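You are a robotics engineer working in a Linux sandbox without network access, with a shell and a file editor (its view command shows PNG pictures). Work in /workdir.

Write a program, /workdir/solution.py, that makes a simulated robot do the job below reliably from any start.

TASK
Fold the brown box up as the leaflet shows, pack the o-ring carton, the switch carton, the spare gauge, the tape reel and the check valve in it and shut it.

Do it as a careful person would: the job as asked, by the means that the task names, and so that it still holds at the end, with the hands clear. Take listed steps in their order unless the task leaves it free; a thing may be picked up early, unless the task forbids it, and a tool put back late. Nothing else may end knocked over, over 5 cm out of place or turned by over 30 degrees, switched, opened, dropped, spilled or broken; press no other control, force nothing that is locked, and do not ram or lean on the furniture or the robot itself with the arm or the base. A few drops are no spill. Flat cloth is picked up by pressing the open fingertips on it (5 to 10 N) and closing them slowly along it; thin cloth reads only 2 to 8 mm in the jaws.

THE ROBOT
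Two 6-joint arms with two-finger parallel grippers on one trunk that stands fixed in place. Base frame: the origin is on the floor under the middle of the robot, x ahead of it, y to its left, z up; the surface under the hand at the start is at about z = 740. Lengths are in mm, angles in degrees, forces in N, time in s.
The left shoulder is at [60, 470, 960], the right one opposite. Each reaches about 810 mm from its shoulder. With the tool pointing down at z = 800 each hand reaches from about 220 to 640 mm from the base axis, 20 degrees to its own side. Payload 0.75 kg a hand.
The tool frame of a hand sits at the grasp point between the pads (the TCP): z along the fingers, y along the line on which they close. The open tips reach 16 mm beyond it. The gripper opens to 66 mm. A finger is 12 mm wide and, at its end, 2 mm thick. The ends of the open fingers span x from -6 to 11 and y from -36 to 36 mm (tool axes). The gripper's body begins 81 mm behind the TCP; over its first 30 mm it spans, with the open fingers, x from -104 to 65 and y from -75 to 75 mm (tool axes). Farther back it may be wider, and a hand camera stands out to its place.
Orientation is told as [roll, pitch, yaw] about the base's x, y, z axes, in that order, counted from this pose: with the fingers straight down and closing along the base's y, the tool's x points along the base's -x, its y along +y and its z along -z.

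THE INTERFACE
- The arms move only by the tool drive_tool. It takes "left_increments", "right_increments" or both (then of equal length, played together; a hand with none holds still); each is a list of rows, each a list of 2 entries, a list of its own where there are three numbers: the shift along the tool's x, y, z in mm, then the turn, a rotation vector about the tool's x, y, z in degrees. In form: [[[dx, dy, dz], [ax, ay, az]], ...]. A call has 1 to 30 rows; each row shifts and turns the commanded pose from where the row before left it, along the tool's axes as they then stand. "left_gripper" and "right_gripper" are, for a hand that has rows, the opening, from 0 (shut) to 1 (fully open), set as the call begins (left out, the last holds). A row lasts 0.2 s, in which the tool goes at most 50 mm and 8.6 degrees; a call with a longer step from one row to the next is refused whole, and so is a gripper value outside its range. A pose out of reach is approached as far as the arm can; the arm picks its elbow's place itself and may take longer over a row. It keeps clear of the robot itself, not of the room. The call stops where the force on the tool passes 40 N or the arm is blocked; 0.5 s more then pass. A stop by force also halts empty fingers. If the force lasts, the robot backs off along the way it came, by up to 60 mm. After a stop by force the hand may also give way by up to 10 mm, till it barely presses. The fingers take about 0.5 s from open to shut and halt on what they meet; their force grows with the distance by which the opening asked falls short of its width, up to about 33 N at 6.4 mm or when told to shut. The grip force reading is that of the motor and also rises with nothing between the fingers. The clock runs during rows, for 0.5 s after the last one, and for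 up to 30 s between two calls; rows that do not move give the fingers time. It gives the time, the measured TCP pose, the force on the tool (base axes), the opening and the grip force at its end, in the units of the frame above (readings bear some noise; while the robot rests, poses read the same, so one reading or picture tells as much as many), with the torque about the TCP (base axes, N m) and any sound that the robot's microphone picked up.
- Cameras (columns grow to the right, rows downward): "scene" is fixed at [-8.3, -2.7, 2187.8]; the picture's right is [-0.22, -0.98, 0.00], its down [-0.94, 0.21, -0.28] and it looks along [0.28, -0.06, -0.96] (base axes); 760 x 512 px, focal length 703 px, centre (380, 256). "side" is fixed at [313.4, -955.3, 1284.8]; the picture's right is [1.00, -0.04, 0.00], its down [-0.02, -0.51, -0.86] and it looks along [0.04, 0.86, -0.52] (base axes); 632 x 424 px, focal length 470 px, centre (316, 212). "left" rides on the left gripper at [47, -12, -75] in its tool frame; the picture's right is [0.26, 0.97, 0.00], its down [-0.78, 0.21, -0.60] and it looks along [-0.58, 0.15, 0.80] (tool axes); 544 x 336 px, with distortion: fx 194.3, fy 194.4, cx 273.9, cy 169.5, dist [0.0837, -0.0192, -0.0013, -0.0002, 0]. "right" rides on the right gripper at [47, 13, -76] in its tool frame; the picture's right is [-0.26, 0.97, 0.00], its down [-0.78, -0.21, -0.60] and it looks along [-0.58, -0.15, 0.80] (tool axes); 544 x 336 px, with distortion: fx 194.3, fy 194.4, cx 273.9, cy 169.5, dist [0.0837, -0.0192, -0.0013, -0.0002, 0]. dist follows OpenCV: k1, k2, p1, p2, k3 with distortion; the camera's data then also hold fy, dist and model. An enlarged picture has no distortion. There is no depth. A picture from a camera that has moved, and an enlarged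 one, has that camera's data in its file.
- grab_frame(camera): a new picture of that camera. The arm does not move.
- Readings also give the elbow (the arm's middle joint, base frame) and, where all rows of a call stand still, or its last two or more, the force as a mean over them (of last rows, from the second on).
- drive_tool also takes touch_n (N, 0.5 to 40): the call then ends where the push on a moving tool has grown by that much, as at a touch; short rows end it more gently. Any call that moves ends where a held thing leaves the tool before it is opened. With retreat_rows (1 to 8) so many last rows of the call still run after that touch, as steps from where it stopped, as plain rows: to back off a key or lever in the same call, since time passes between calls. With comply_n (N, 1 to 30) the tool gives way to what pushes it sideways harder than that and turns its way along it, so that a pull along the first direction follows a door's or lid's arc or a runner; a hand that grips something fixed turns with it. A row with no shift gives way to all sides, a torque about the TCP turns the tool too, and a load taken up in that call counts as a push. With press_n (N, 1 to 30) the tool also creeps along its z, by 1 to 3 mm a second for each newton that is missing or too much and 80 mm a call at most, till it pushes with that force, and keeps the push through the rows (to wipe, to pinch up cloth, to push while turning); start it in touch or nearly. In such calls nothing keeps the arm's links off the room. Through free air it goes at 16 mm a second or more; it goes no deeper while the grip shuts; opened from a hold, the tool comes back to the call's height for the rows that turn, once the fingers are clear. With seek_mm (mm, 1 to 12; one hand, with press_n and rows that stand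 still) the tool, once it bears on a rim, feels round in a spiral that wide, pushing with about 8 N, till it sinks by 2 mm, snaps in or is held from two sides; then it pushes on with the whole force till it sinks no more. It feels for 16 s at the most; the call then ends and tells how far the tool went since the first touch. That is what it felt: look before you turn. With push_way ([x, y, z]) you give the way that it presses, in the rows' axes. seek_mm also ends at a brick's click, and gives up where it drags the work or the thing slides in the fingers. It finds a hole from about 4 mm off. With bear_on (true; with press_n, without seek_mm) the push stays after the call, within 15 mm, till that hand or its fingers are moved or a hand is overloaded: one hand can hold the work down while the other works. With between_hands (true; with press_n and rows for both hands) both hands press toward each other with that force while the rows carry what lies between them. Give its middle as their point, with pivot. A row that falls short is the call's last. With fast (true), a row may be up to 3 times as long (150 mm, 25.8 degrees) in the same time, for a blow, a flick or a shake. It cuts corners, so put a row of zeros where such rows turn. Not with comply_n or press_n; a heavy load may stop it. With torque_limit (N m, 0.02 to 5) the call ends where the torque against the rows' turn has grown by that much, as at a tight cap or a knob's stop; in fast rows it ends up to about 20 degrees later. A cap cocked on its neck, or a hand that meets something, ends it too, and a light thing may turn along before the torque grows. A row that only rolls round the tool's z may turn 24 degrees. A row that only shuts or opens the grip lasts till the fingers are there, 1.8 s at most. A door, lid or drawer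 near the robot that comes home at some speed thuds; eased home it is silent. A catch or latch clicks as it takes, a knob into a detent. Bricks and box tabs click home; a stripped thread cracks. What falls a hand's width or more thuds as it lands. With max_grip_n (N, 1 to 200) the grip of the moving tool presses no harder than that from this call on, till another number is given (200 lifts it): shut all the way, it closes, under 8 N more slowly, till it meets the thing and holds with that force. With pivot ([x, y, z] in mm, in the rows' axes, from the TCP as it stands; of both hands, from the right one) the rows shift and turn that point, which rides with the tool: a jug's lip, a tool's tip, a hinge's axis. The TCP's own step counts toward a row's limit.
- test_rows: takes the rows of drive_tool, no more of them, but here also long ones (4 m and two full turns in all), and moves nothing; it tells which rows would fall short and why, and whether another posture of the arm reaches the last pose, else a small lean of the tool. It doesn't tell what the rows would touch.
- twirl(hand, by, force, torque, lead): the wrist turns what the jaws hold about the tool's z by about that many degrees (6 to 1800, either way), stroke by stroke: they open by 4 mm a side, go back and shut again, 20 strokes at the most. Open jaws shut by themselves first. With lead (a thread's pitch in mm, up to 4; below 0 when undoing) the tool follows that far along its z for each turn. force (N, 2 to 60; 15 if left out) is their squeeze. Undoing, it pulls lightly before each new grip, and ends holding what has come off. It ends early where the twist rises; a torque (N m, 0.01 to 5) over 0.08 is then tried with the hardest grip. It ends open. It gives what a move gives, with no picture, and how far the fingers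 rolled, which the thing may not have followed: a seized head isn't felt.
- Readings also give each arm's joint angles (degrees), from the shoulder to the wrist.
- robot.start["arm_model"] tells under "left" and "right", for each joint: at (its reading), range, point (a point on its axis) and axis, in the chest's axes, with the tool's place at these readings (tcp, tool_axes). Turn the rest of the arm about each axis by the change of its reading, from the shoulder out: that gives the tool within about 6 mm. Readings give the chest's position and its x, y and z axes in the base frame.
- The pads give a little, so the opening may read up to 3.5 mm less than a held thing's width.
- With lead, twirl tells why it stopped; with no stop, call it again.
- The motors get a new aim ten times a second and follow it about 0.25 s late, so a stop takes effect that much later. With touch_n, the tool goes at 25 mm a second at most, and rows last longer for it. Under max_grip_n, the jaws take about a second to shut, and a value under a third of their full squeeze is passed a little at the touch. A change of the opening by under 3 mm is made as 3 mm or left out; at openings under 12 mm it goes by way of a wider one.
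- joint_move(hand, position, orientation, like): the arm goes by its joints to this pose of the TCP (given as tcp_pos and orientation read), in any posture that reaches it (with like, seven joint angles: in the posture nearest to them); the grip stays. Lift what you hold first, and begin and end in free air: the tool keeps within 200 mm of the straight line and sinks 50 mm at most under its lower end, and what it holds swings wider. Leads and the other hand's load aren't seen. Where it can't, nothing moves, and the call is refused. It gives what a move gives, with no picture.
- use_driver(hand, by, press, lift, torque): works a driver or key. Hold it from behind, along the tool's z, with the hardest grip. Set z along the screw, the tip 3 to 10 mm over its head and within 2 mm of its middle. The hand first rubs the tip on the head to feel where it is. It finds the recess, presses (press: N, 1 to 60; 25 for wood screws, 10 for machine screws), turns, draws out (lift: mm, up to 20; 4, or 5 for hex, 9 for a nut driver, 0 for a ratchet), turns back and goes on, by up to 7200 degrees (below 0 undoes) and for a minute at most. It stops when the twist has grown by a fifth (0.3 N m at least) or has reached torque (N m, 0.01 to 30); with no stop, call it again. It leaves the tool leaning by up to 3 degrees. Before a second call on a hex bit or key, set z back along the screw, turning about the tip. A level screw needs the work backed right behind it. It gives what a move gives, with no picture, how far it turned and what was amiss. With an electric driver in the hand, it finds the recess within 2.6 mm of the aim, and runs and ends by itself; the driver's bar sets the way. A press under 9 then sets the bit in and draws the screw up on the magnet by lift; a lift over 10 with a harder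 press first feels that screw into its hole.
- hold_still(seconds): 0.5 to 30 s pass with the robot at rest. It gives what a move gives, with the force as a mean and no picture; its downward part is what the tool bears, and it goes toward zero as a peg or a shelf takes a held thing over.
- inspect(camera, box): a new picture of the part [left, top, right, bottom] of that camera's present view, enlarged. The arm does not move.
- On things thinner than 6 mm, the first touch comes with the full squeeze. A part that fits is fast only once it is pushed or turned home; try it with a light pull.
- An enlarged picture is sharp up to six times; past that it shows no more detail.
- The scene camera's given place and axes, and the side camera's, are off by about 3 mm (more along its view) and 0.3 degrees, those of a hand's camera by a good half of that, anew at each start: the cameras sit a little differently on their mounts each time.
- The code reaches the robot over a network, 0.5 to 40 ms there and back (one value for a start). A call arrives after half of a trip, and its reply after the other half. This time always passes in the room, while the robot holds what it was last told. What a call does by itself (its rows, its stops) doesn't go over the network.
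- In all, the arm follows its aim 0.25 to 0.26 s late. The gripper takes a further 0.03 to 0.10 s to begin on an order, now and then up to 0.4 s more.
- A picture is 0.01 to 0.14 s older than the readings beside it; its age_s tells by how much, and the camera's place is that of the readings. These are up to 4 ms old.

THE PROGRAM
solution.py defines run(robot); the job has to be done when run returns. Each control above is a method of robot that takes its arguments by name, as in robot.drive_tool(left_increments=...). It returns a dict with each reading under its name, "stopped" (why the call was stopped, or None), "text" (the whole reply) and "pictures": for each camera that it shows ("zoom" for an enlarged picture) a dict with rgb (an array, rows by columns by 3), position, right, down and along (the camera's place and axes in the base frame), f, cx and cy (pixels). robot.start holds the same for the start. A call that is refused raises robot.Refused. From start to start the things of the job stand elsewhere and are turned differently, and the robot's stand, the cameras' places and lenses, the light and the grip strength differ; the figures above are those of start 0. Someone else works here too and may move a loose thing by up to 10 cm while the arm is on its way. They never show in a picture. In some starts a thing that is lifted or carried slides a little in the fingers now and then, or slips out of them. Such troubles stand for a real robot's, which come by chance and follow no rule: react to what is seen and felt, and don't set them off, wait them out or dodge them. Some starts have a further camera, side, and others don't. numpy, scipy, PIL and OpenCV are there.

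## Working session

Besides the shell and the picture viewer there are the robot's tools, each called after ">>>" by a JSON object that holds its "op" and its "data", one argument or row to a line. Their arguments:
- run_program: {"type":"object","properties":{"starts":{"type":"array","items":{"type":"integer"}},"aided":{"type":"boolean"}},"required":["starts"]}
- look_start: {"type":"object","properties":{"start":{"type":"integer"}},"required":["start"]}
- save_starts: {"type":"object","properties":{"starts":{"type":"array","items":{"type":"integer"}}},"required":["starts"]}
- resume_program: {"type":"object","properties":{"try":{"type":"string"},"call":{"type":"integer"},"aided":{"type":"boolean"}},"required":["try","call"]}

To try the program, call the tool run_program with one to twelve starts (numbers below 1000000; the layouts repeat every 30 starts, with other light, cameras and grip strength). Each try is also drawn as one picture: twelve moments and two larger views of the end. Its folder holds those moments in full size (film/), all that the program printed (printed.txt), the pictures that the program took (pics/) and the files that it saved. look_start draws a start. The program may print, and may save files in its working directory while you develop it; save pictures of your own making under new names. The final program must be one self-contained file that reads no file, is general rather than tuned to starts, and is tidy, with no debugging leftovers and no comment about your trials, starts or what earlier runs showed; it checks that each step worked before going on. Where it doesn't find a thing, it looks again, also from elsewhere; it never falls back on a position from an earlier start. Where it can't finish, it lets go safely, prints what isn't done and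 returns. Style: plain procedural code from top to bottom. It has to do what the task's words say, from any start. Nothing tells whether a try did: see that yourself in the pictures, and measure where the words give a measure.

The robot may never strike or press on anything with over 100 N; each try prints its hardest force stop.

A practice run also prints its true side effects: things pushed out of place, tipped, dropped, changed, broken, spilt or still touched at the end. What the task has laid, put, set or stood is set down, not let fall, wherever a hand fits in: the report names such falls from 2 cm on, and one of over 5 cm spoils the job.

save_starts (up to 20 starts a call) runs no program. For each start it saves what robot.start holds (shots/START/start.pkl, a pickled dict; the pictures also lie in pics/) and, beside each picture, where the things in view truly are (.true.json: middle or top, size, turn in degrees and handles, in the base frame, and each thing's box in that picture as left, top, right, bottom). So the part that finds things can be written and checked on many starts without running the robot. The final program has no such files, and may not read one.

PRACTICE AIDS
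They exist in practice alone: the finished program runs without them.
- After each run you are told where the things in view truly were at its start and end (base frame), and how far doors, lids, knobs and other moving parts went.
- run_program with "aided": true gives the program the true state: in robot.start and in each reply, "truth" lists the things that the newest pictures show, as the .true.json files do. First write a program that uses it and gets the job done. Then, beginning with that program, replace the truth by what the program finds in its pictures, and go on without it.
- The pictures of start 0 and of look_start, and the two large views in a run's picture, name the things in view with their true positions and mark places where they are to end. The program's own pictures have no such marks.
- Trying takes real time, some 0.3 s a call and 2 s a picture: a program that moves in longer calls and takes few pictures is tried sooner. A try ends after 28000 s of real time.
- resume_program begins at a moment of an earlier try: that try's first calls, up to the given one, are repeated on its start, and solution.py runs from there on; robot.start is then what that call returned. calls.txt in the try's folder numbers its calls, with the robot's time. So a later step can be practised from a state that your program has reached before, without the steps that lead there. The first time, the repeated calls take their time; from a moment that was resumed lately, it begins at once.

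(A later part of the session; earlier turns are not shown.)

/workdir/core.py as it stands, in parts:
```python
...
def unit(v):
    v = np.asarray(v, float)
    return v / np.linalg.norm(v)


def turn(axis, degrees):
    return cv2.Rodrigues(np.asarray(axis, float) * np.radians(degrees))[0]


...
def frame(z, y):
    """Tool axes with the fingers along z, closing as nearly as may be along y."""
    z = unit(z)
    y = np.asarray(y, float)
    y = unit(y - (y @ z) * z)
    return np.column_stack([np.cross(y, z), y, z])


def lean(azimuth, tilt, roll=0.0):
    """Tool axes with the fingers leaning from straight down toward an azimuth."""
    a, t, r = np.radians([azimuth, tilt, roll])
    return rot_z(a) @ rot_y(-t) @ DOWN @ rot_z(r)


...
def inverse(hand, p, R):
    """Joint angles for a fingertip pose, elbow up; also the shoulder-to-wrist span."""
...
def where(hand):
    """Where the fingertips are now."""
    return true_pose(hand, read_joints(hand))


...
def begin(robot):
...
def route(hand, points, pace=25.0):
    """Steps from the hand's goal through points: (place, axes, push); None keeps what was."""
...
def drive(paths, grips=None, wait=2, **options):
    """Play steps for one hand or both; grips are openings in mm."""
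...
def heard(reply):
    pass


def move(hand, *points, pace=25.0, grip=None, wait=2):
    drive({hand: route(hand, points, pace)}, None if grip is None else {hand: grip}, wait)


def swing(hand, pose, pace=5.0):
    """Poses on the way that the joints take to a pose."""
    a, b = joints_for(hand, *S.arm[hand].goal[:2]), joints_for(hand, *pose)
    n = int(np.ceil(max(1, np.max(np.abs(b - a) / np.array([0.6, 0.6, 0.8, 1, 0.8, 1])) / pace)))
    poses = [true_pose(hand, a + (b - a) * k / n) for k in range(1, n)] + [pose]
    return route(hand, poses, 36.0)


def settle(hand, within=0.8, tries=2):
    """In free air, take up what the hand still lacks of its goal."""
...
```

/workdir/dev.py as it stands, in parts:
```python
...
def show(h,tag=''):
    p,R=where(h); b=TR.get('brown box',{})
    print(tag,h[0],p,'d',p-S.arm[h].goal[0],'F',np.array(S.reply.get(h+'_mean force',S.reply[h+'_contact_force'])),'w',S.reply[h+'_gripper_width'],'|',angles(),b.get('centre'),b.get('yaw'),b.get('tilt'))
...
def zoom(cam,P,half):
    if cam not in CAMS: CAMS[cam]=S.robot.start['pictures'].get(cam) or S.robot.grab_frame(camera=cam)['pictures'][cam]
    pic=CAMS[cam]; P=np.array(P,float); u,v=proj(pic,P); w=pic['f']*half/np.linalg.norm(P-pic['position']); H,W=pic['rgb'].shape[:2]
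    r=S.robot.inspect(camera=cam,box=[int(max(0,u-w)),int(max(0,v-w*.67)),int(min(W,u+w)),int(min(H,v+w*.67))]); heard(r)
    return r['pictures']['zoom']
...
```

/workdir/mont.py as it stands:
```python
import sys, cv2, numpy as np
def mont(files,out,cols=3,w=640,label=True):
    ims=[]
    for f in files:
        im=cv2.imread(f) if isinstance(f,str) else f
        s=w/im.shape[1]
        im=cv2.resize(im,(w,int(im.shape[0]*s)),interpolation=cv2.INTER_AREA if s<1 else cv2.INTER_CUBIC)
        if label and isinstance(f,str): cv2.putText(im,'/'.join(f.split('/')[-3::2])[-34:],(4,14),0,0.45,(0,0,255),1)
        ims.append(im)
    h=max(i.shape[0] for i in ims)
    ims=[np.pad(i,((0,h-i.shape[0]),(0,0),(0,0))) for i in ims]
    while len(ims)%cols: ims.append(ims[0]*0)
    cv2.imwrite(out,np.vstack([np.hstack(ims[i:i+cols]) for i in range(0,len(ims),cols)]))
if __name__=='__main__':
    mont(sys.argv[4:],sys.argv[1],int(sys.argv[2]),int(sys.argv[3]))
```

```bash
cd /workdir; python3 -c "
import pickle
s=pickle.load(open('shots/11/start.pkl','rb'))
print(s['arm_model']['right'])
" | cut -c1-1500
cat > solution.py <<'E'
for f in ('core','dev'): exec(open(f'/workdir/{f}.py').read())
def run(robot):
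    begin(robot); L,Rt='left','right'
    drive({L:swing(L,(np.array([330,500,1000.]),lean(0,10)))})
    R=frame([0.035,0.1,-1],[-1,0,0]); P=np.array([325,-35,742.]); FZ=np.array([0,0,-16.])
    drive({Rt:swing(Rt,(P+[0,0,60],R))},{Rt:66}); move(Rt,P+[0,0,12]); settle(Rt); show(Rt)
    move(Rt,P,(P,None,FZ),pace=4); show(Rt)
    piv=where(Rt)[0]-R[:,1]*33; piv[2]=(P-R[:,1]*33)[2]
    def rot(a,w):
        T=turn([0,1,0],a); return (piv+T@R[:,1]*w/2,T@R,FZ*(1-a/100))
    def look(t): zoom('side',[340,-20,770.],80); show(Rt,t)
    W=lambda:S.reply['right_gripper_width']
    for c in range(4):
        a0=0 if c==0 else 4
        drive({Rt:[rot(a0,60)]*6},{Rt:30 if c<2 else 0},max_grip_n=12 if c==0 else 8); look('shut')
        for a1 in (18,36):
            w=W(); move(Rt,*[rot(a,w-(a-a0)*.1) for a in range(a0+3,a1+1,3)],pace=6); a0=a1; look('roll')
        if W()<20: break
        w=W(); move(Rt,*[rot(a,w) for a in range(33,12,-3)],pace=6); move(Rt,rot(10,66),rot(4,66),grip=66,pace=3); look('rest')
    move(Rt,rot(0,W()),pace=6); look('back')
    g=S.arm[Rt].goal
    move(Rt,(g[0],None,np.zeros(3)),pace=5);move(Rt,g[0]+[0,0,6],pace=5); move(Rt,g[0]+[0,0,6],grip=40); move(Rt,g[0]+[0,0,70],pace=8); look('end')
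E
```

```text
{'at': [51.39, 13.55, 0.0, 78.93, 0.0, 88.71, 51.08], 'range': [[-175.0, 175.0], [-104.0, 70.0], [0.0, 0.0], [2.0, 178.0], [-175.0, 175.0], [-105.0, 126.0], [-175.0, 175.0]], 'point': [[60.0, -470.0, -48.0], [60.0, -470.0, 0.0], [60.0, -470.0, 0.0], [140.0, -369.8, 277.7], [264.7, -213.7, 269.0], [327.0, -135.6, 264.7], [325.6, -137.3, 160.0]], 'axis': [[0.0, 0.0, 1.0], [-0.7815, 0.624, 0.0], [0.0, 0.0, 0.0], [-0.7815, 0.624, 0.0], [0.6234, 0.7807, -0.0433], [-0.7815, 0.624, 0.0001], [-0.013, -0.0162, -0.9998]], 'slides': [False, False, False, False, False, False, False], 'tcp': [324.5, -138.8, 65.0], 'tool_axes': [[-0.9999, -0.0045, 0.0123], [-0.0047, 0.9999, -0.0162], [-0.0122, -0.0162, -0.9998]]}
```

>>> {"op": "run_program", "data": {
  "starts": [11],
  "aided": true
}}

```text
start 11: the program ran to its end; ended at 71 s after 51 calls; force stops 0; side effects: none; picture: runs/022_start11/film.png
truly, at the start (base frame, mm): brown box middle [451.0, 29.0, 741.0], turned 180.0 degrees; o-ring carton middle [356.0, 317.0, 750.0], turned 5.0 degrees; brown box inside top [451.0, 27.0, 743.0], turned 180.0 degrees; switch carton middle [476.0, -413.0, 750.0], turned 175.0 degrees; spare gauge middle [365.0, -374.0, 751.0], turned -156.0 degrees; tape reel middle [500.0, 465.0, 748.0], turned 98.0 degrees; check valve middle [576.0, -376.0, 750.0], turned -162.0 degrees; brown box right front ear middle [324.0, 142.0, 741.0], turned to -0.0 degrees (shut 90.0, open 0.0); brown box right side middle [323.0, 29.0, 741.0], turned to 0.0 degrees (shut 90.0, open 0.0); brown box front wall middle [452.0, 142.0, 741.0], turned to -0.0 degrees (shut 90.0, open 0.0); brown box right back ear middle [323.0, -83.0, 741.0], turned to 0.0 degrees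 (shut 90.0, open 0.0); brown box right lid wing middle [333.0, -195.0, 741.0], turned to 0.0 degrees (shut 90.0, open 0.0); brown box wall top middle [452.0, 172.0, 741.0], turned to -0.0 degrees (shut 90.0, open 0.0); brown box inner wall middle [452.0, 201.0, 741.0], turned to -0.0 degrees (shut 90.0, open 0.0); brown box back wall middle [451.0, -85.0, 741.0], turned to -0.0 degrees (shut 90.0, open 0.0); brown box lid middle [450.0, -193.0, 741.0], turned to 0.0 degrees (shut 90.0, open 0.0)
truly, at the end (base frame, mm): brown box middle [457.0, 28.0, 741.0], turned -177.0 degrees; o-ring carton middle [356.0, 317.0, 750.0], turned 5.0 degrees; brown box inside top [457.0, 27.0, 743.0], turned -177.0 degrees; switch carton middle [476.0, -413.0, 750.0], turned 175.0 degrees; spare gauge middle [365.0, -374.0, 751.0], turned -156.0 degrees; tape reel middle [500.0, 465.0, 748.0], turned 98.0 degrees; check valve middle [576.0, -376.0, 750.0], turned -162.0 degrees; brown box right back ear middle [336.0, -90.0, 752.0], turned to 0.1 degrees (shut 90.0, open 0.0); brown box right side middle [331.0, 22.0, 752.0], turned to 23.5 degrees (shut 90.0, open 0.0); brown box back wall middle [462.0, -85.0, 741.0], turned to -0.0 degrees (shut 90.0, open 0.0); brown box right front ear middle [326.0, 135.0, 752.0], turned to -0.0 degrees (shut 90.0, open 0.0); brown box right lid wing middle [350.0, -202.0, 742.0], turned to 0.0 degrees (shut 90.0, open 0.0); brown box lid middle [467.0, -193.0, 741.0], turned to 0.0 degrees (shut 90.0, open 0.0); brown box front wall middle [452.0, 141.0, 742.0], turned to 0.1 degrees (shut 90.0, open 0.0); brown box wall top middle [450.0, 171.0, 742.0], turned to 0.0 degrees (shut 90.0, open 0.0); brown box inner wall middle [449.0,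 201.0, 742.0], turned to 0.0 degrees (shut 90.0, open 0.0)
truly, parts that move: brown box right front ear turns from 90 (shut) to 0 (open) degrees: -0 at the start, -0 to -0 on the way, -0 at the end; brown box right side turns from 90 (shut) to 0 (open) degrees: 0 at the start, 0 to 51 on the way, 23.5 at the end; brown box front wall turns from 90 (shut) to 0 (open) degrees: -0 at the start, -0 to 0.3 on the way, 0.1 at the end; brown box right back ear turns from 90 (shut) to 0 (open) degrees: 0 at the start, 0 to 0.1 on the way, 0.1 at the end; brown box right lid wing turns from 90 (shut) to 0 (open) degrees: 0 at the start, 0 to 0.1 on the way, 0 at the end; brown box wall top turns from 90 (shut) to 0 (open) degrees: -0 at the start, -0 to -0 on the way, 0 at the end; brown box inner wall turns from 90 (shut) to 0 (open) degrees: -0 at the start, -0 to -0 on the way, 0 at the end; brown box back wall turns from 90 (shut) to 0 (open) degrees: -0 at the start, -0 to 0.2 on the way, -0 at the end
 r [325.  -36.6 753. ] d [-0.  -1.6 -1. ] F [-0.9 -1.6  0.1] w 65.9 |  [451.0, 29.0, 741.0] 180.0 0
 r [324.8 -37.3 740.3] d [-0.2 -2.3 -1.7] F [ 1.7  2.4 17.1] w 65.9 |  [451.0, 29.0, 741.0] 180.0 0
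shut r [324.5 -38.3 740.5] d [-3.3 -0.9 -1.6] F [1.1 4.4 9. ] w 56.4 | RS=1 [449.0, 28.0, 741.0] 180.0 0
roll r [326.7 -38.7 748.3] d [-4.8 -1.3 -2.3] F [-8.1 -3.5 18.4] w 55.1 | RS=18 [450.0, 30.0, 741.0] -179.0 0
roll r [331.5 -38.9 756.2] d [-4.2 -1.6 -1.9] F [-9.  -4.9 19.7] w 53.7 | RS=36 [451.0, 31.0, 741.0] -179.0 0
rest r [327.8 -41.5 742.6] d [ 3.  -4.2 -1.7] F [3.6 4.4 7.6] w 65.9 | RS=13 [461.0, 30.0, 741.0] -178.0 0
shut r [333.4 -41.6 742. ] d [ 5.6 -4.2 -2.2] F [ 0.4 -0.3 13.4] w 50.2 | RS=13 [458.0, 29.0, 741.0] -178.0 0
roll r [334.3 -42.2 747. ] d [ 0.3 -4.8 -2. ] F [-6.9 -4.6 18.2] w 50.2 | RS=24 [458.0, 30.0, 741.0] -178.0 0
roll r [338.3 -41.9 754.9] d [ 0.6 -4.5 -1.8] F [-8.9 -6.3 20. ] w 49.7 | RS=42 [459.0, 30.0, 741.0] -178.0 0
rest r [329.5 -42.7 742.4] d [ 4.7 -5.4 -1.9] F [4.8 5.  6.7] w 65.9 | RS=18 [461.0, 29.0, 741.0] -178.0 0
shut r [335.2 -43.1 742. ] d [ 7.4 -5.7 -2.2] F [ 0.3 -0.5 14.7] w 49.4 | RS=18 [458.0, 28.0, 741.0] -178.0 0
roll r [336.  -43.3 746.7] d [ 1.6 -6.  -2.3] F [-6.2 -5.1 18.3] w 48.9 | RS=29 [458.0, 29.0, 741.0] -177.0 0
roll r [339.9 -43.2 754.4] d [ 1.6 -5.8 -1.9] F [-8.8 -6.5 20.8] w 48.3 | RS=48 [458.0, 30.0, 741.0] -177.0 0
rest r [330.9 -43.1 742.2] d [ 6.1 -5.7 -2.1] F [4.5 4.8 7.1] w 65.9 | RS=21 [461.0, 29.0, 741.0] -177.0 0
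shut r [337.3 -43.  741.9] d [ 9.6 -5.7 -2.3] F [ 0.9 -0.7 15.2] w 48.3 | RS=21 [459.0, 28.0, 741.0] -177.0 0
roll r [338.3 -43.2 746.6] d [ 3.4 -5.9 -2.2] F [-6.6 -6.2 19.4] w 47.8 | RS=33 [459.0, 29.0, 741.0] -177.0 0
roll r [341.7 -42.8 754. ] d [ 3.  -5.5 -2. ] F [-7.8 -6.3 20.4] w 46.7 | RS=51 [460.0, 29.0, 741.0] -177.0 0
rest r [331.8 -43.7 742.2] d [ 7.  -6.4 -2.1] F [4.5 4.  6.8] w 65.9 | RS=24 [462.0, 28.0, 741.0] -177.0 0
back r [330.8 -43.5 740.4] d [ 6.  -6.2 -1.6] F [6.  4.9 7.6] w 65.6 | RS=24 [460.0, 27.0, 741.0] -177.0 0
end r [323.6 -39.  810.8] d [-1.3 -1.7 -1.2] F [ 0.  -0.4 -1.7] w 41.6 | RS=24 [457.0, 28.0, 741.0] -177.0 0
```

```bash
cd /workdir; python3 mont.py v/a.png 4 450 runs/022_start11/pics/*zoom.png
```

```text
(no output)
```

View /workdir/v/a.png

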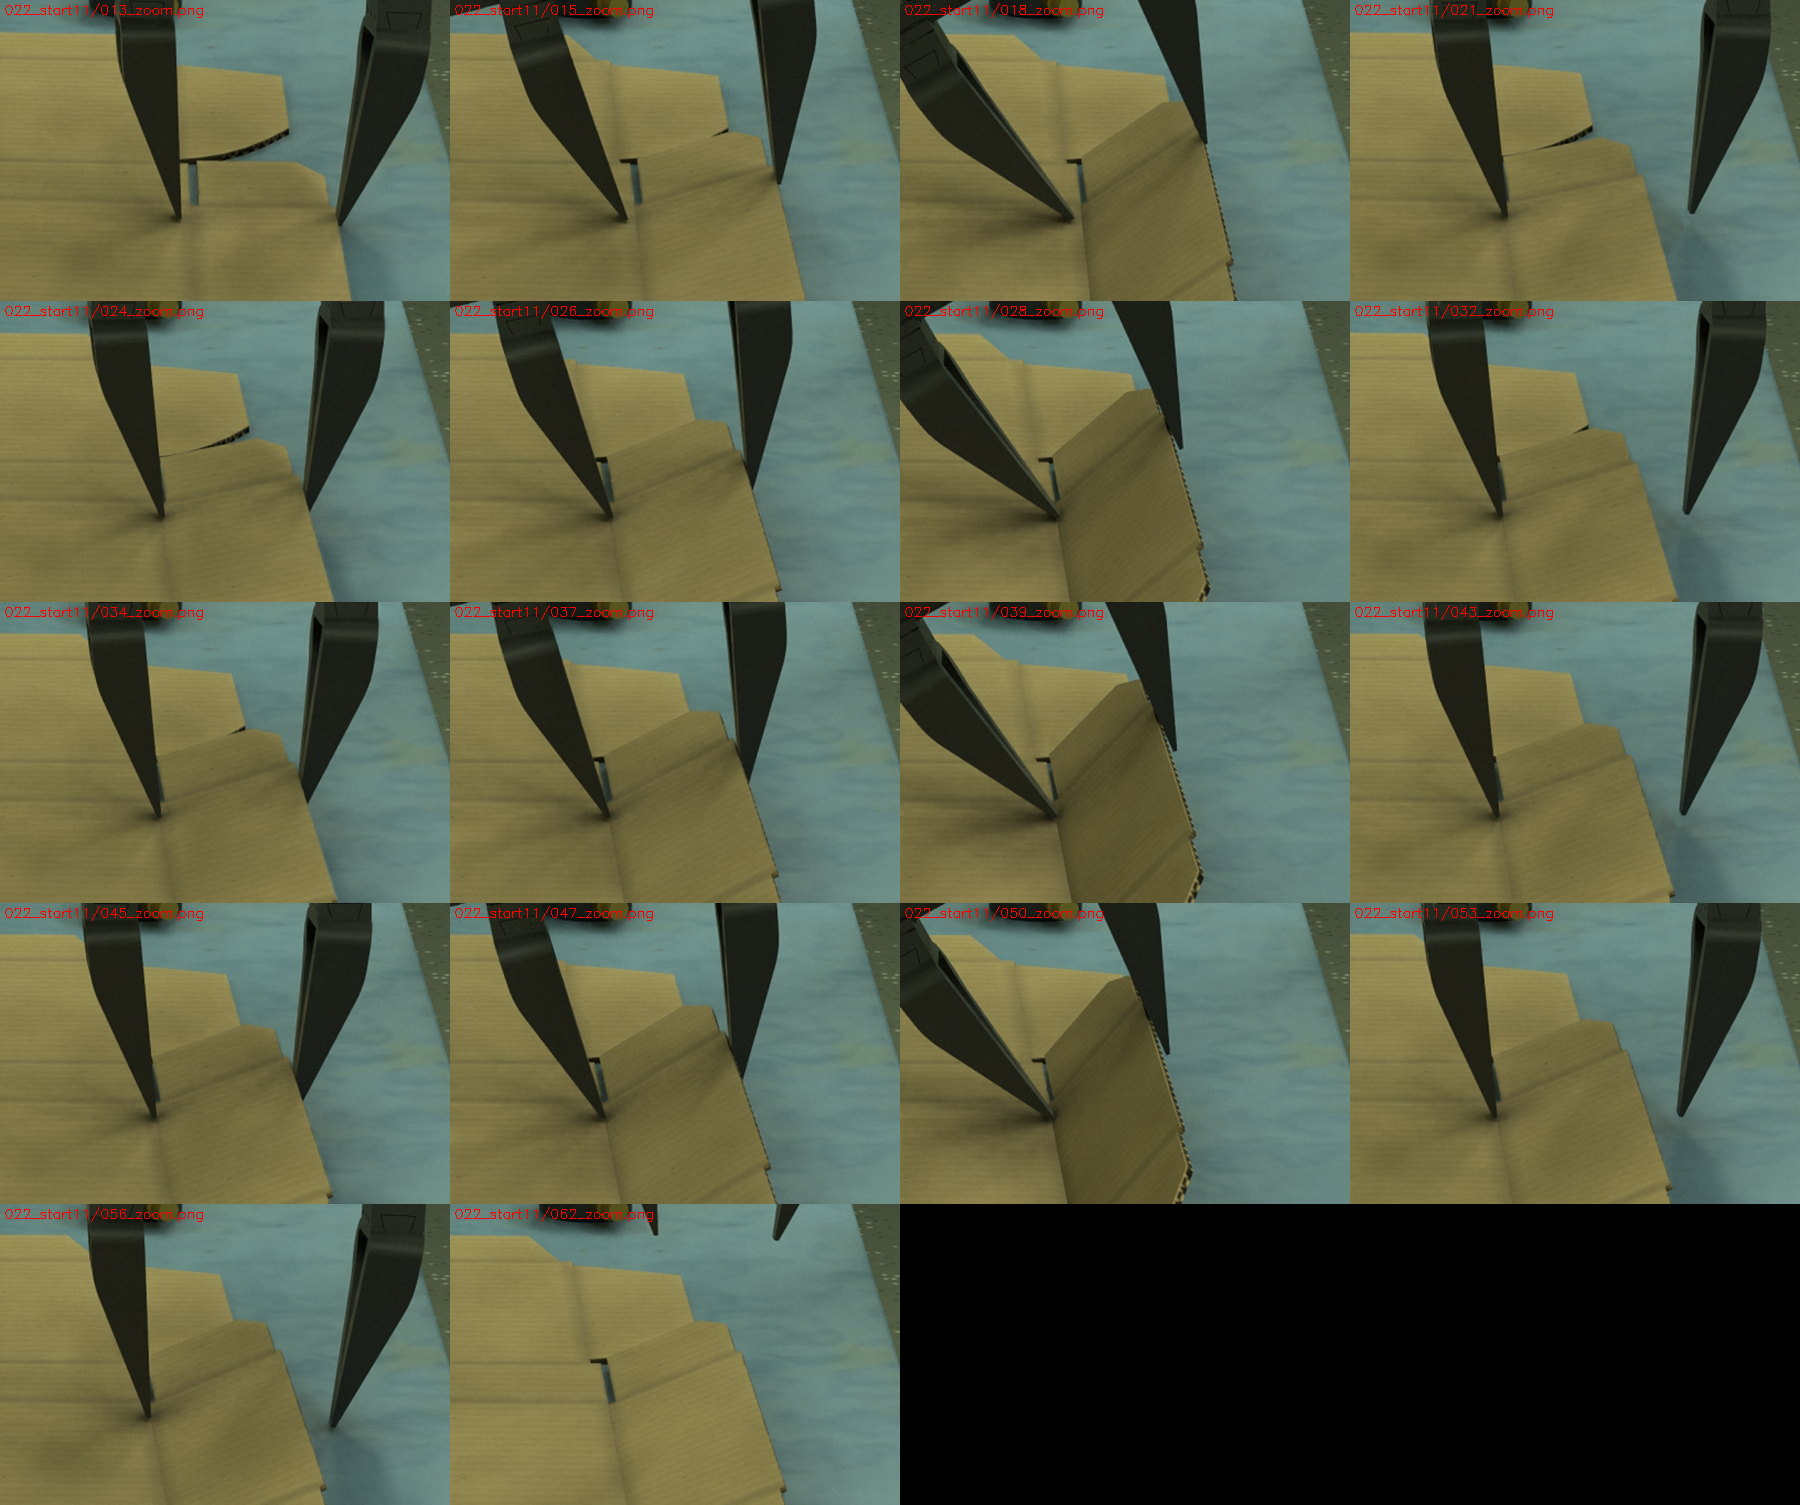

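```bash
cd /workdir
cat > solution.py <<'E'
for f in ('core','dev'): exec(open(f'/workdir/{f}.py').read())
def run(robot):
    begin(robot); L,Rt='left','right'; heard(robot.start); zoom('side',[340,-20,770.],80)
    RL=lean(-75,42); PL=np.array([480,45,747.]); FZ=np.array([0,0,-14.])
    move(Rt,np.array([310,-60,860.]))
    drive({L:swing(L,(PL+[0,0,50],RL))},{L:0}); move(L,PL+[0,0,10],PL,(PL,None,FZ),pace=8); show(L)
    R=lean(25,28); H=np.array([357,0,741.5]); P=np.array([295,0,747.])
    drive({Rt:route(Rt,[(P+[-10,0,60],R)])},{Rt:0}); move(Rt,P); settle(Rt); show(Rt)
    def look(t): zoom('side',[370,0,770.],90); show(Rt,t)
    def e(a): return H+53*np.array([-np.cos(np.radians(a)),0,np.sin(np.radians(a))])
    off=P+[22,0,0]-e(24)
    move(Rt,(P+[18,0,0],None,[1,0,0]),*[(e(a)+off,None,[2.5,0,1]) for a in range(28,62,4)],pace=4); look('arc')
    for a in (70,90,105,120,135,150):
        h=32 if a<110 else 45*np.sin(np.radians(a))
        d=np.array([-np.cos(np.radians(a)),0,np.sin(np.radians(a))]); n=np.array([d[2],0,-d[0]])
        way=[H+36*np.array([-np.cos(np.radians(b)),0,np.sin(np.radians(b))])-6*np.array([np.sin(np.radians(b)),0,np.cos(np.radians(b))]) for b in range(60,a+1,5)]
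        move(Rt,*[(p,None,[2.5,0,0]) for p in way[-4:]],pace=5); look('push %d'%a); print('   ',S.reply['left_contact_force'])
        move(Rt,*[(p,None,[0,0,0]) for p in way[::-1]],H+[-45,0,26],pace=8); look('rest')
        move(Rt,*way[:-3],way[-3],pace=8)
E
```

```text
(no output)
```

>>> {"op": "resume_program", "data": {
  "try": "022_start11",
  "call": 51,
  "aided": true
}}

```text
start 11: the program ran to its end; ended at 147 s after 43 calls; force stops 0; side effects: spares box is still touched; spares box right side is still touched; picture: runs/023_start11/film.png
truly, at the start (base frame, mm): brown box middle [451.0, 29.0, 741.0], turned 180.0 degrees; o-ring carton middle [356.0, 317.0, 750.0], turned 5.0 degrees; brown box inside top [451.0, 27.0, 743.0], turned 180.0 degrees; switch carton middle [476.0, -413.0, 750.0], turned 175.0 degrees; spare gauge middle [365.0, -374.0, 751.0], turned -156.0 degrees; tape reel middle [500.0, 465.0, 748.0], turned 98.0 degrees; check valve middle [576.0, -376.0, 750.0], turned -162.0 degrees; brown box right front ear middle [324.0, 142.0, 741.0], turned to -0.0 degrees (shut 90.0, open 0.0); brown box right side middle [323.0, 29.0, 741.0], turned to 0.0 degrees (shut 90.0, open 0.0); brown box front wall middle [452.0, 142.0, 741.0], turned to -0.0 degrees (shut 90.0, open 0.0); brown box right back ear middle [323.0, -83.0, 741.0], turned to 0.0 degrees (shut 90.0, open 0.0); brown box right lid wing middle [333.0, -195.0, 741.0], turned to 0.0 degrees (shut 90.0, open 0.0); brown box wall top middle [452.0, 172.0, 741.0], turned to -0.0 degrees (shut 90.0, open 0.0); brown box inner wall middle [452.0, 201.0, 741.0], turned to -0.0 degrees (shut 90.0, open 0.0); brown box back wall middle [451.0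, -85.0, 741.0], turned to -0.0 degrees (shut 90.0, open 0.0); brown box lid middle [450.0, -193.0, 741.0], turned to 0.0 degrees (shut 90.0, open 0.0)
truly, at the end (base frame, mm): brown box middle [461.0, 34.0, 741.0], turned -178.0 degrees; o-ring carton middle [356.0, 317.0, 750.0], turned 5.0 degrees; brown box inside top [461.0, 32.0, 743.0], turned -178.0 degrees; switch carton middle [476.0, -413.0, 750.0], turned 175.0 degrees; spare gauge middle [365.0, -374.0, 751.0], turned -156.0 degrees; tape reel middle [500.0, 465.0, 748.0], turned 98.0 degrees; check valve middle [576.0, -376.0, 750.0], turned -162.0 degrees; brown box right side middle [371.0, 31.0, 765.0], turned to 117.3 degrees (shut 90.0, open 0.0); brown box right back ear middle [375.0, -82.0, 765.0], turned to -0.4 degrees (shut 90.0, open 0.0); brown box front wall middle [457.0, 147.0, 742.0], turned to 0.0 degrees (shut 90.0, open 0.0); brown box left side middle [589.0, 38.0, 742.0], turned to 0.1 degrees (shut 90.0, open 0.0); brown box wall top middle [456.0, 177.0, 742.0], turned to 0.0 degrees (shut 90.0, open 0.0); brown box back wall middle [464.0, -80.0, 741.0], turned to 0.0 degrees (shut 90.0, open 0.0); brown box right front ear middle [367.0, 143.0, 765.0], turned to -0.5 degrees (shut 90.0, open 0.0); brown box left front ear middle [585.0, 150.0, 742.0], turned to 0.2 degrees (shut 90.0, open 0.0); brown box inner wall middle [455.0, 206.0, 742.0], turned to -0.0 degrees (shut 90.0, open 0.0)
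truly, parts that move: brown box right front ear turns from 90 (shut) to 0 (open) degrees: -0 at the start, -0.5 to -0 on the way, -0.5 at the end; brown box right side turns from 90 (shut) to 0 (open) degrees: 0 at the start, 0 to 134.3 on the way, 117.3 at the end; brown box front wall turns from 90 (shut) to 0 (open) degrees: -0 at the start, -0 to 0.3 on the way, 0 at the end; brown box right back ear turns from 90 (shut) to 0 (open) degrees: 0 at the start, -0.4 to 0.1 on the way, -0.4 at the end; brown box right lid wing turns from 90 (shut) to 0 (open) degrees: 0 at the start, 0 to 0.1 on the way, 0 at the end; brown box wall top turns from 90 (shut) to 0 (open) degrees: -0 at the start, -0 to -0 on the way, 0 at the end; brown box inner wall turns from 90 (shut) to 0 (open) degrees: -0 at the start, -0 to -0 on the way, -0 at the end; brown box back wall turns from 90 (shut) to 0 (open) degrees: -0 at the start, -0 to 0.2 on the way, 0 at the end
 l [477.   44.2 746.3] d [-3.  -0.8 -0.7] F [ 2.1 -4.6 16.8] w 0.0 | RS=24 [456.0, 29.0, 741.0] -177.0 0
 r [294.6  -0.7 746.3] d [-0.4 -0.7 -0.7] F [-0.1  0.9 -1.6] w 0.0 | RS=24 [456.0, 29.0, 741.0] -177.0 0
arc r [338.9   4.5 776. ] d [-0.   4.5  4.6] F [-4.5  1.6 -2.1] w 0.0 | RS=71 [460.0, 32.0, 741.0] -178.0 0
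push 70 r [339.    3.4 776.1] d [-0.   3.4  2.8] F [-3.9  1.8 -2.4] w 0.0 | RS=71 [460.0, 32.0, 741.0] -178.0 0
    [1.3, -1.8, 17.4]
rest r [311.9   0.2 766.7] d [-0.1  0.2 -0.8] F [ 2.2  4.2 -1.9] w 0.0 | RS=36 [460.0, 32.0, 741.0] -178.0 0
push 90 r [352.    2.5 781.7] d [1.  2.5 4.2] F [-6.2 -3.   3.2] w 0.0 | RS=84 [460.0, 33.0, 741.0] -178.0 0
    [1.8, -0.7, 17.3]
rest r [312.   -0.1 768.1] d [-0.  -0.1  0.6] F [ 2.1  4.2 -1.9] w 0.0 | RS=42 [460.0, 33.0, 741.0] -178.0 0
push 105 r [362.9  -0.4 779.8] d [ 2.4 -0.4  2. ] F [-5.6 -2.6  1.7] w 0.0 | RS=98 [461.0, 33.0, 741.0] -178.0 0
    [2.0, -1.0, 17.2]
rest r [311.5   1.4 768.4] d [-0.5  1.4  0.9] F [ 1.7  3.7 -2.3] w 0.0 | RS=49 [461.0, 33.0, 741.0] -178.0 0
push 120 r [373.6  -2.2 777.8] d [ 3.8 -2.2  2.1] F [-6.2 -3.8  1.7] w 0.0 | RS=113 [461.0, 34.0, 741.0] -178.0 0
    [1.0, -1.3, 17.9]
rest r [311.4   1.1 767.5] d [-0.6  1.1  0. ] F [ 1.9  3.7 -2.2] w 0.0 | RS=57 [461.0, 34.0, 741.0] -178.0 0
push 135 r [382.   -2.  772.9] d [ 3.8 -2.   1.7] F [-5.7 -3.6  1.8] w 0.0 | RS=126 [461.0, 34.0, 741.0] -178.0 0
    [1.5, -0.2, 16.9]
rest r [312.4  -0.2 767.8] d [ 0.4 -0.2  0.3] F [ 1.9  4.2 -1.8] w 0.0 | RS=65 [461.0, 34.0, 741.0] -178.0 0
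push 150 r [385.1  -0.  767.4] d [-0.1 -0.   2.7] F [-6.5 -3.2  2.5] w 0.0 | RS=134 [461.0, 34.0, 741.0] -178.0 0
    [2.1, -1.4, 16.9]
rest r [311.5  -0.8 768. ] d [-0.5 -0.8  0.5] F [ 1.7  4.2 -1.7] w 0.0 | RS=72 [461.0, 34.0, 741.0] -178.0 0
```

```bash
cd /workdir
cat > geo_fit.py <<'E'
import json,glob,numpy as np,pickle
from scipy.optimize import least_squares
obs=[];names={}
for s in range(20):
    T={}
    for f in glob.glob(f'shots/{s}/pics/*.true.json'):
        for t in json.load(open(f))['things']: T[t['name']]=t
    b=T['brown box']; 
    if s<20: print(s,b['centre'],b['size'],b['yaw'],[ (n[:6],t['centre'][:2],t['yaw']) for n,t in T.items() if not n.startswith('brown')])
    obs.append(T)
keys=sorted({(n,k) for T in obs for n,t in T.items() if n.startswith('brown box ') for k in ('pivot','centre','top') if k in t})
def res(p):
    r=[]
    for s,T in enumerate(obs):
        x,y,a=p[3*s:3*s+3]; c,sn=np.cos(a),np.sin(a); r+= [x-T['brown box']['centre'][0],y-T['brown box']['centre'][1],np.degrees((a-np.radians(T['brown box']['yaw'])+np.pi)%(2*np.pi)-np.pi)]
        for i,(n,k) in enumerate(keys):
            if n in T:
                u,v=p[60+2*i:62+2*i]; r+=[x+c*u-sn*v-T[n][k][0],y+sn*u+c*v-T[n][k][1]]
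    return np.array(r)
p=np.r_[np.ravel([[*T['brown box']['centre'][:2],np.radians(T['brown box']['yaw'])] for T in obs]),np.zeros(2*len(keys))]
s=least_squares(res,p); print(np.std(s.fun))
for i,k in enumerate(keys): print(k,s.x[60+2*i:62+2*i].round(2),sum(k[0] in T for T in obs))
json.dump({i:[*s.x[3*i:3*i+2],np.degrees(s.x[3*i+2])] for i in range(20)},open('boxpose.json','w'))
E
python3 geo_fit.py; cat runs/002_start0/pics/001_zoom.json; cat shots/11/pics/000_right.json
```

```text
0 [333.0, 23.0, 741.0] [203.0, 173.0, 3.0] -176.0 [('o-ring', [360.0, 293.0], -36.0), ('switch', [650.0, -234.0], 8.0), ('spare ', [391.0, -499.0], -63.0), ('tape r', [291.0, 381.0], -154.0), ('check ', [244.0, -366.0], -82.0)]
1 [456.0, 88.0, 741.0] [203.0, 173.0, 3.0] -177.0 [('o-ring', [403.0, 338.0], -61.0), ('switch', [512.0, -358.0], -110.0), ('spare ', [427.0, -325.0], 41.0), ('tape r', [641.0, 404.0], -18.0), ('check ', [335.0, -287.0], -39.0)]
2 [423.0, 66.0, 741.0] [203.0, 173.0, 3.0] 145.0 [('o-ring', [528.0, 314.0], 22.0), ('switch', [309.0, -334.0], -34.0), ('spare ', [353.0, -452.0], -48.0), ('tape r', [339.0, 315.0], -119.0), ('check ', [398.0, -341.0], 8.0)]
3 [438.0, 29.0, 741.0] [203.0, 173.0, 3.0] 164.0 [('o-ring', [306.0, 309.0], -158.0), ('switch', [652.0, -272.0], -115.0), ('spare ', [365.0, -387.0], 84.0), ('tape r', [466.0, 343.0], 149.0), ('check ', [530.0, -437.0], 14.0)]
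4 [456.0, -91.0, 741.0] [203.0, 173.0, 3.0] 13.0 [('o-ring', [393.0, 314.0], 174.0), ('switch', [631.0, -283.0], -103.0), ('spare ', [431.0, -486.0], -89.0), ('tape r', [401.0, 428.0], -18.0), ('check ', [556.0, -348.0], 71.0)]
5 [423.0, -63.0, 741.0] [203.0, 173.0, 3.0] -19.0 [('o-ring', [353.0, 339.0], 172.0), ('switch', [357.0, -520.0], 43.0), ('spare ', [403.0, -343.0], 48.0), ('tape r', [445.0, 494.0], -100.0), ('check ', [541.0, -499.0], 151.0)]
6 [478.0, 175.0, 741.0] [203.0, 173.0, 3.0] 162.0 [('o-ring', [478.0, 546.0], 173.0), ('switch', [387.0, -246.0], 1.0), ('spare ', [619.0, -233.0], 85.0), ('tape r', [406.0, 445.0], 146.0), ('check ', [468.0, -281.0], -45.0)]
7 [440.0, -68.0, 741.0] [203.0, 173.0, 3.0] -3.0 [('o-ring', [449.0, 460.0], -163.0), ('switch', [427.0, -452.0], -115.0), ('spare ', [295.0, -337.0], 46.0), ('tape r', [330.0, 330.0], 68.0), ('check ', [662.0, -264.0], 117.0)]
8 [410.0, 28.0, 741.0] [203.0, 173.0, 3.0] -167.0 [('o-ring', [480.0, 500.0], -36.0), ('switch', [404.0, -388.0], -22.0), ('spare ', [311.0, -356.0], -140.0), ('tape r', [558.0, 318.0], -5.0), ('check ', [713.0, -228.0], 176.0)]
9 [455.0, 93.0, 741.0] [203.0, 173.0, 3.0] -174.0 [('o-ring', [475.0, 353.0], 171.0), ('switch', [387.0, -437.0], -147.0), ('spare ', [469.0, -393.0], -13.0), ('tape r', [580.0, 349.0], 136.0), ('check ', [364.0, -351.0], 31.0)]
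10 [409.0, 97.0, 741.0] [203.0, 173.0, 3.0] 158.0 [('o-ring', [422.0, 409.0], 166.0), ('switch', [339.0, -378.0], 143.0), ('spare ', [522.0, -504.0], 81.0), ('tape r', [548.0, 375.0], 102.0), ('check ', [592.0, -276.0], 27.0)]
11 [451.0, 29.0, 741.0] [203.0, 173.0, 3.0] 180.0 [('o-ring', [356.0, 317.0], 5.0), ('switch', [476.0, -413.0], 175.0), ('spare ', [365.0, -374.0], -156.0), ('tape r', [500.0, 465.0], 98.0), ('check ', [576.0, -376.0], -162.0)]
12 [495.0, 30.0, 741.0] [203.0, 173.0, 3.0] 170.0 [('o-ring', [350.0, 401.0], 172.0), ('switch', [598.0, -351.0], -37.0), ('spare ', [474.0, -434.0], -38.0), ('tape r', [613.0, 315.0], 31.0), ('check ', [344.0, -350.0], -15.0)]
13 [369.0, 112.0, 741.0] [203.0, 173.0, 3.0] 176.0 [('o-ring', [516.0, 391.0], 110.0), ('switch', [407.0, -316.0], -80.0), ('spare ', [224.0, -210.0], 139.0), ('tape r', [424.0, 425.0], 162.0), ('check ', [380.0, -427.0], 49.0)]
14 [425.0, 56.0, 741.0] [203.0, 173.0, 3.0] -167.0 [('o-ring', [334.0, 381.0], 83.0), ('switch', [413.0, -352.0], 163.0), ('spare ', [401.0, -489.0], 113.0), ('tape r', [522.0, 297.0], -85.0), ('check ', [643.0, -396.0], 115.0)]
15 [436.0, 50.0, 741.0] [203.0, 173.0, 3.0] -164.0 [('o-ring', [418.0, 339.0], -26.0), ('switch', [499.0, -368.0], -102.0), ('spare ', [678.0, -350.0], 139.0), ('tape r', [594.0, 458.0], 134.0), ('check ', [396.0, -369.0], -95.0)]
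16 [432.0, 35.0, 741.0] [203.0, 173.0, 3.0] -172.0 [('o-ring', [339.0, 341.0], 13.0), ('switch', [340.0, -332.0], 62.0), ('spare ', [685.0, -246.0], -37.0), ('tape r', [454.0, 391.0], -179.0), ('check ', [429.0, -425.0], 33.0)]
17 [480.0, 164.0, 741.0] [203.0, 173.0, 3.0] 179.0 [('o-ring', [484.0, 454.0], -102.0), ('switch', [330.0, -224.0], 94.0), ('spare ', [416.0, -424.0], 128.0), ('tape r', [566.0, 473.0], -101.0), ('check ', [666.0, -177.0], -5.0)]
18 [385.0, 21.0, 741.0] [203.0, 173.0, 3.0] -160.0 [('o-ring', [392.0, 438.0], -21.0), ('switch', [293.0, -360.0], -111.0), ('spare ', [458.0, -373.0], 125.0), ('tape r', [360.0, 308.0], 153.0), ('check ', [633.0, -291.0], 135.0)]
19 [397.0, 45.0, 741.0] [203.0, 173.0, 3.0] 150.0 [('o-ring', [300.0, 287.0], 127.0), ('switch', [441.0, -430.0], 69.0), ('spare ', [561.0, -368.0], -111.0), ('tape r', [439.0, 315.0], -9.0), ('check ', [291.0, -377.0], -168.0)]
0.2650620374654028
('brown box back wall', 'centre') [ -0.24 113.27] 17
('brown box back wall', 'pivot') [-0.14 86.63] 17
('brown box front wall', 'centre') [  -0.16 -113.3 ] 19
('brown box front wall', 'pivot') [-7.000e-02 -8.655e+01] 19
('brown box inner wall', 'centre') [-1.5000e-01 -1.7253e+02] 14
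('brown box inner wall', 'pivot') [  -0.17 -146.32] 14
('brown box inside', 'top') [-0.21  1.78] 20
('brown box left back ear', 'centre') [-128.09  112.45] 5
('brown box left back ear', 'pivot') [-128.82   83.28] 5
('brown box left front ear', 'centre') [-128.2  -112.53] 8
('brown box left front ear', 'pivot') [-128.91  -83.24] 8
('brown box left lid wing', 'centre') [-117.82  224.83] 7
('brown box left lid wing', 'pivot') [-97.31 221.27] 7
('brown box left side', 'centre') [-128.53    0.24] 3
('brown box left side', 'pivot') [-101.83   -0.34] 3
('brown box lid', 'centre') [-1.0000e-02  2.2126e+02] 15
('brown box lid', 'pivot') [-1.1000e-01  1.3968e+02] 15
('brown box lid flap', 'centre') [1.1000e-01 3.2481e+02] 11
('brown box lid flap', 'pivot') [ -0.  302.5] 11
('brown box right back ear', 'centre') [127.98 112.52] 14
('brown box right back ear', 'pivot') [128.75  83.25] 14
('brown box right front ear', 'centre') [ 127.84 -112.62] 19
('brown box right front ear', 'pivot') [128.63 -83.27] 19
('brown box right lid wing', 'centre') [117.5 224.7] 14
('brown box right lid wing', 'pivot') [ 96.87 221.32] 14
('brown box right side', 'centre') [1.2804e+02 6.0000e-02] 15
('brown box right side', 'pivot') [ 1.013e+02 -3.000e-02] 15
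('brown box wall top', 'centre') [  -0.19 -143.1 ] 19
('brown box wall top', 'pivot') [  -0.18 -139.54] 19
{"position": [-8.3, -2.7, 2187.8], "right": [-0.2203, -0.9754, 0.0], "down": [-0.9355, 0.2113, -0.2831], "along": [0.2762, -0.0624, -0.9591], "f": 1800.6, "cx": 674.4, "cy": 617.0, "age_s": 0.104}{"position": [277.8, -125.8, 1101.1], "right": [0.2515, 0.9677, -0.019], "down": [0.7845, -0.1923, 0.5895], "along": [0.5668, -0.1632, -0.8075], "f": 194.3, "cx": 273.9, "cy": 169.5, "fy": 194.4, "dist": [0.0837, -0.0192, -0.0013, -0.0002, 0], "model": "radial", "age_s": 0.048}
```

```bash
cd /workdir
cat > solution.py <<'E'
for f in ('core','dev'): exec(open(f'/workdir/{f}.py').read())
def run(robot):
    begin(robot); heard(robot.start); out=[]; rng=np.random.default_rng(1)
    B=np.array(TR['brown box']['centre']); park={h:(np.array([330,-SENSE[h]*620,1050.]),lean(-SENSE[h]*20,5)) for h in HANDS}
    drive({h:swing(h,park[h]) for h in HANDS}); out.append(('scene',None,robot.grab_frame(camera='scene')))
    for h in HANDS:
        s=-SENSE[h]; n=0
        while n<18:
            p=np.array([rng.uniform(290,520),s*rng.uniform(-20,260),rng.uniform(800,900)]); az=np.degrees(np.arctan2(p[1]-s*470,p[0]-60))
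            v=rng.normal(size=2)*.35; R=lean(az+rng.uniform(-70,70),0); R=turn(unit([*v,0]),min(35,np.linalg.norm(v)*57))@R
            q,span=inverse(h,p,R); cam=R@[-.58,0,.8]
            if span>560 or q[4]<25 or q[4]>115 or q[1]>60 or abs(q[3])>60 or cam[2]>-.55 or (p-R[:,2]*150)[0]<270: continue
            hit=p-75*R[:,2]+cam*((p-75*R[:,2])[2]-740)/-cam[2]
            if abs(hit[0]-B[0])>110 or abs(hit[1]-B[1])>200: continue
            n+=1; drive({h:swing(h,(p,R))},{h:66},wait=4); r=robot.grab_frame(camera=h); out.append((h,S.arm[h].way.copy(),r))
        drive({h:swing(h,park[h])})
    pickle.dump((out,TR),open('calib.pkl','wb'))
E
```

```text
(no output)
```

>>> {"op": "run_program", "data": {
  "starts": [11,8],
  "aided": true
}}

```text
start 11: the program ran to its end; ended at 165 s after 79 calls; force stops 0; side effects: none; picture: runs/024_start11/film.png
truly, at the start (base frame, mm): brown box middle [451.0, 29.0, 741.0], turned 180.0 degrees; o-ring carton middle [356.0, 317.0, 750.0], turned 5.0 degrees; brown box inside top [451.0, 27.0, 743.0], turned 180.0 degrees; switch carton middle [476.0, -413.0, 750.0], turned 175.0 degrees; spare gauge middle [365.0, -374.0, 751.0], turned -156.0 degrees; tape reel middle [500.0, 465.0, 748.0], turned 98.0 degrees; check valve middle [576.0, -376.0, 750.0], turned -162.0 degrees; brown box right front ear middle [324.0, 142.0, 741.0], turned to -0.0 degrees (shut 90.0, open 0.0); brown box right side middle [323.0, 29.0, 741.0], turned to 0.0 degrees (shut 90.0, open 0.0); brown box front wall middle [452.0, 142.0, 741.0], turned to -0.0 degrees (shut 90.0, open 0.0); brown box right back ear middle [323.0, -83.0, 741.0], turned to 0.0 degrees (shut 90.0, open 0.0); brown box right lid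 wing middle [333.0, -195.0, 741.0], turned to 0.0 degrees (shut 90.0, open 0.0); brown box wall top middle [452.0, 172.0, 741.0], turned to -0.0 degrees (shut 90.0, open 0.0); brown box inner wall middle [452.0, 201.0, 741.0], turned to -0.0 degrees (shut 90.0, open 0.0); brown box back wall middle [451.0, -85.0, 741.0], turned to -0.0 degrees (shut 90.0, open 0.0); brown box lid middle [450.0, -193.0, 741.0], turned to 0.0 degrees (shut 90.0, open 0.0)
truly, at the end (base frame, mm): brown box middle [451.0, 29.0, 741.0], turned 180.0 degrees; o-ring carton middle [356.0, 317.0, 750.0], turned 5.0 degrees; brown box inside top [451.0, 27.0, 743.0], turned 180.0 degrees; switch carton middle [476.0, -413.0, 750.0], turned 175.0 degrees; spare gauge middle [365.0, -374.0, 751.0], turned -156.0 degrees; tape reel middle [500.0, 465.0, 748.0], turned 98.0 degrees; check valve middle [576.0, -376.0, 750.0], turned -162.0 degrees
truly, parts that move: brown box right front ear turns from 90 (shut) to 0 (open) degrees: -0 at the start, -0 to -0 on the way, -0 at the end; brown box right side turns from 90 (shut) to 0 (open) degrees: 0 at the start, 0 to 0 on the way, 0 at the end; brown box front wall turns from 90 (shut) to 0 (open) degrees: -0 at the start, -0 to -0 on the way, -0 at the end; brown box right back ear turns from 90 (shut) to 0 (open) degrees: 0 at the start, 0 to 0 on the way, 0 at the end; brown box right lid wing turns from 90 (shut) to 0 (open) degrees: 0 at the start, 0 to 0 on the way, 0 at the end; brown box wall top turns from 90 (shut) to 0 (open) degrees: -0 at the start, -0 to -0 on the way, -0 at the end; brown box inner wall turns from 90 (shut) to 0 (open) degrees: -0 at the start, -0 to -0 on the way, -0 at the end; brown box back wall turns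 from 90 (shut) to 0 (open) degrees: -0 at the start, -0 to -0 on the way, -0 at the end

start 8: the program ran to its end; ended at 168 s after 80 calls; force stops 0; side effects: none; picture: runs/024_start8/film.png
truly, at the start (base frame, mm): brown box middle [410.0, 28.0, 741.0], turned -167.0 degrees; o-ring carton middle [480.0, 500.0, 750.0], turned -36.0 degrees; brown box inside top [411.0, 27.0, 743.0], turned -167.0 degrees; switch carton middle [404.0, -388.0, 750.0], turned -22.0 degrees; spare gauge middle [311.0, -356.0, 751.0], turned -140.0 degrees; tape reel middle [558.0, 318.0, 748.0], turned -5.0 degrees; check valve middle [713.0, -228.0, 750.0], turned 176.0 degrees; brown box right lid wing middle [347.0, -217.0, 741.0], turned to 0.0 degrees (shut 90.0, open 0.0); brown box lid middle [460.0, -187.0, 741.0], turned to 0.0 degrees (shut 90.0, open 0.0); brown box front wall middle [385.0, 139.0, 741.0], turned to -0.0 degrees (shut 90.0, open 0.0); brown box right back ear middle [311.0, -110.0, 741.0], turned to 0.0 degrees (shut 90.0, open 0.0); brown box wall top middle [378.0, 168.0, 741.0], turned to -0.0 degrees (shut 90.0, open 0.0); brown box right front ear middle [260.0, 109.0, 741.0], turned to -0.0 degrees (shut 90.0, open 0.0); brown box inner wall middle [371.0, 196.0, 741.0], turned to -0.0 degrees (shut 90.0, open 0.0); brown box back wall middle [436.0, -82.0, 741.0], turned to -0.0 degrees (shut 90.0, open 0.0); brown box lid flap middle [484.0, -288.0, 741.0], turned to 0.0 degrees (shut 90.0, open 0.0)
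truly, at the end (base frame, mm): brown box middle [410.0, 28.0, 741.0], turned -167.0 degrees; o-ring carton middle [480.0, 500.0, 750.0], turned -36.0 degrees; brown box inside top [411.0, 27.0, 743.0], turned -167.0 degrees; switch carton middle [404.0, -388.0, 750.0], turned -22.0 degrees; spare gauge middle [311.0, -356.0, 751.0], turned -140.0 degrees; tape reel middle [558.0, 318.0, 748.0], turned -5.0 degrees; check valve middle [713.0, -228.0, 750.0], turned 176.0 degrees
truly, parts that move: brown box right lid wing turns from 90 (shut) to 0 (open) degrees: 0 at the start, 0 to 0 on the way, 0 at the end; brown box lid turns from 90 (shut) to 0 (open) degrees: 0 at the start, 0 to 0 on the way, 0 at the end; brown box front wall turns from 90 (shut) to 0 (open) degrees: -0 at the start, -0 to -0 on the way, -0 at the end; brown box right back ear turns from 90 (shut) to 0 (open) degrees: 0 at the start, 0 to 0 on the way, 0 at the end; brown box wall top turns from 90 (shut) to 0 (open) degrees: -0 at the start, -0 to -0 on the way, -0 at the end; brown box right front ear turns from 90 (shut) to 0 (open) degrees: -0 at the start, -0 to -0 on the way, -0 at the end; brown box inner wall turns from 90 (shut) to 0 (open) degrees: -0 at the start, -0 to -0 on the way, -0 at the end; brown box back wall turns from 90 (shut) to 0 (open) degrees: -0 at the start, -0 to -0 on the way, -0 at the end
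```

```bash
cd /workdir; ls runs/024_start11 runs/024_start8; python3 mont.py v/a.png 6 300 $(ls runs/024_start11/pics/*{left,right}.png | grep -v 000_)
```

```text
runs/024_start11:
calib.pkl
calls.txt
film
film.png
pics
printed.txt
solution.py

runs/024_start8:
calib.pkl
calls.txt
film
film.png
pics
printed.txt
solution.py
```

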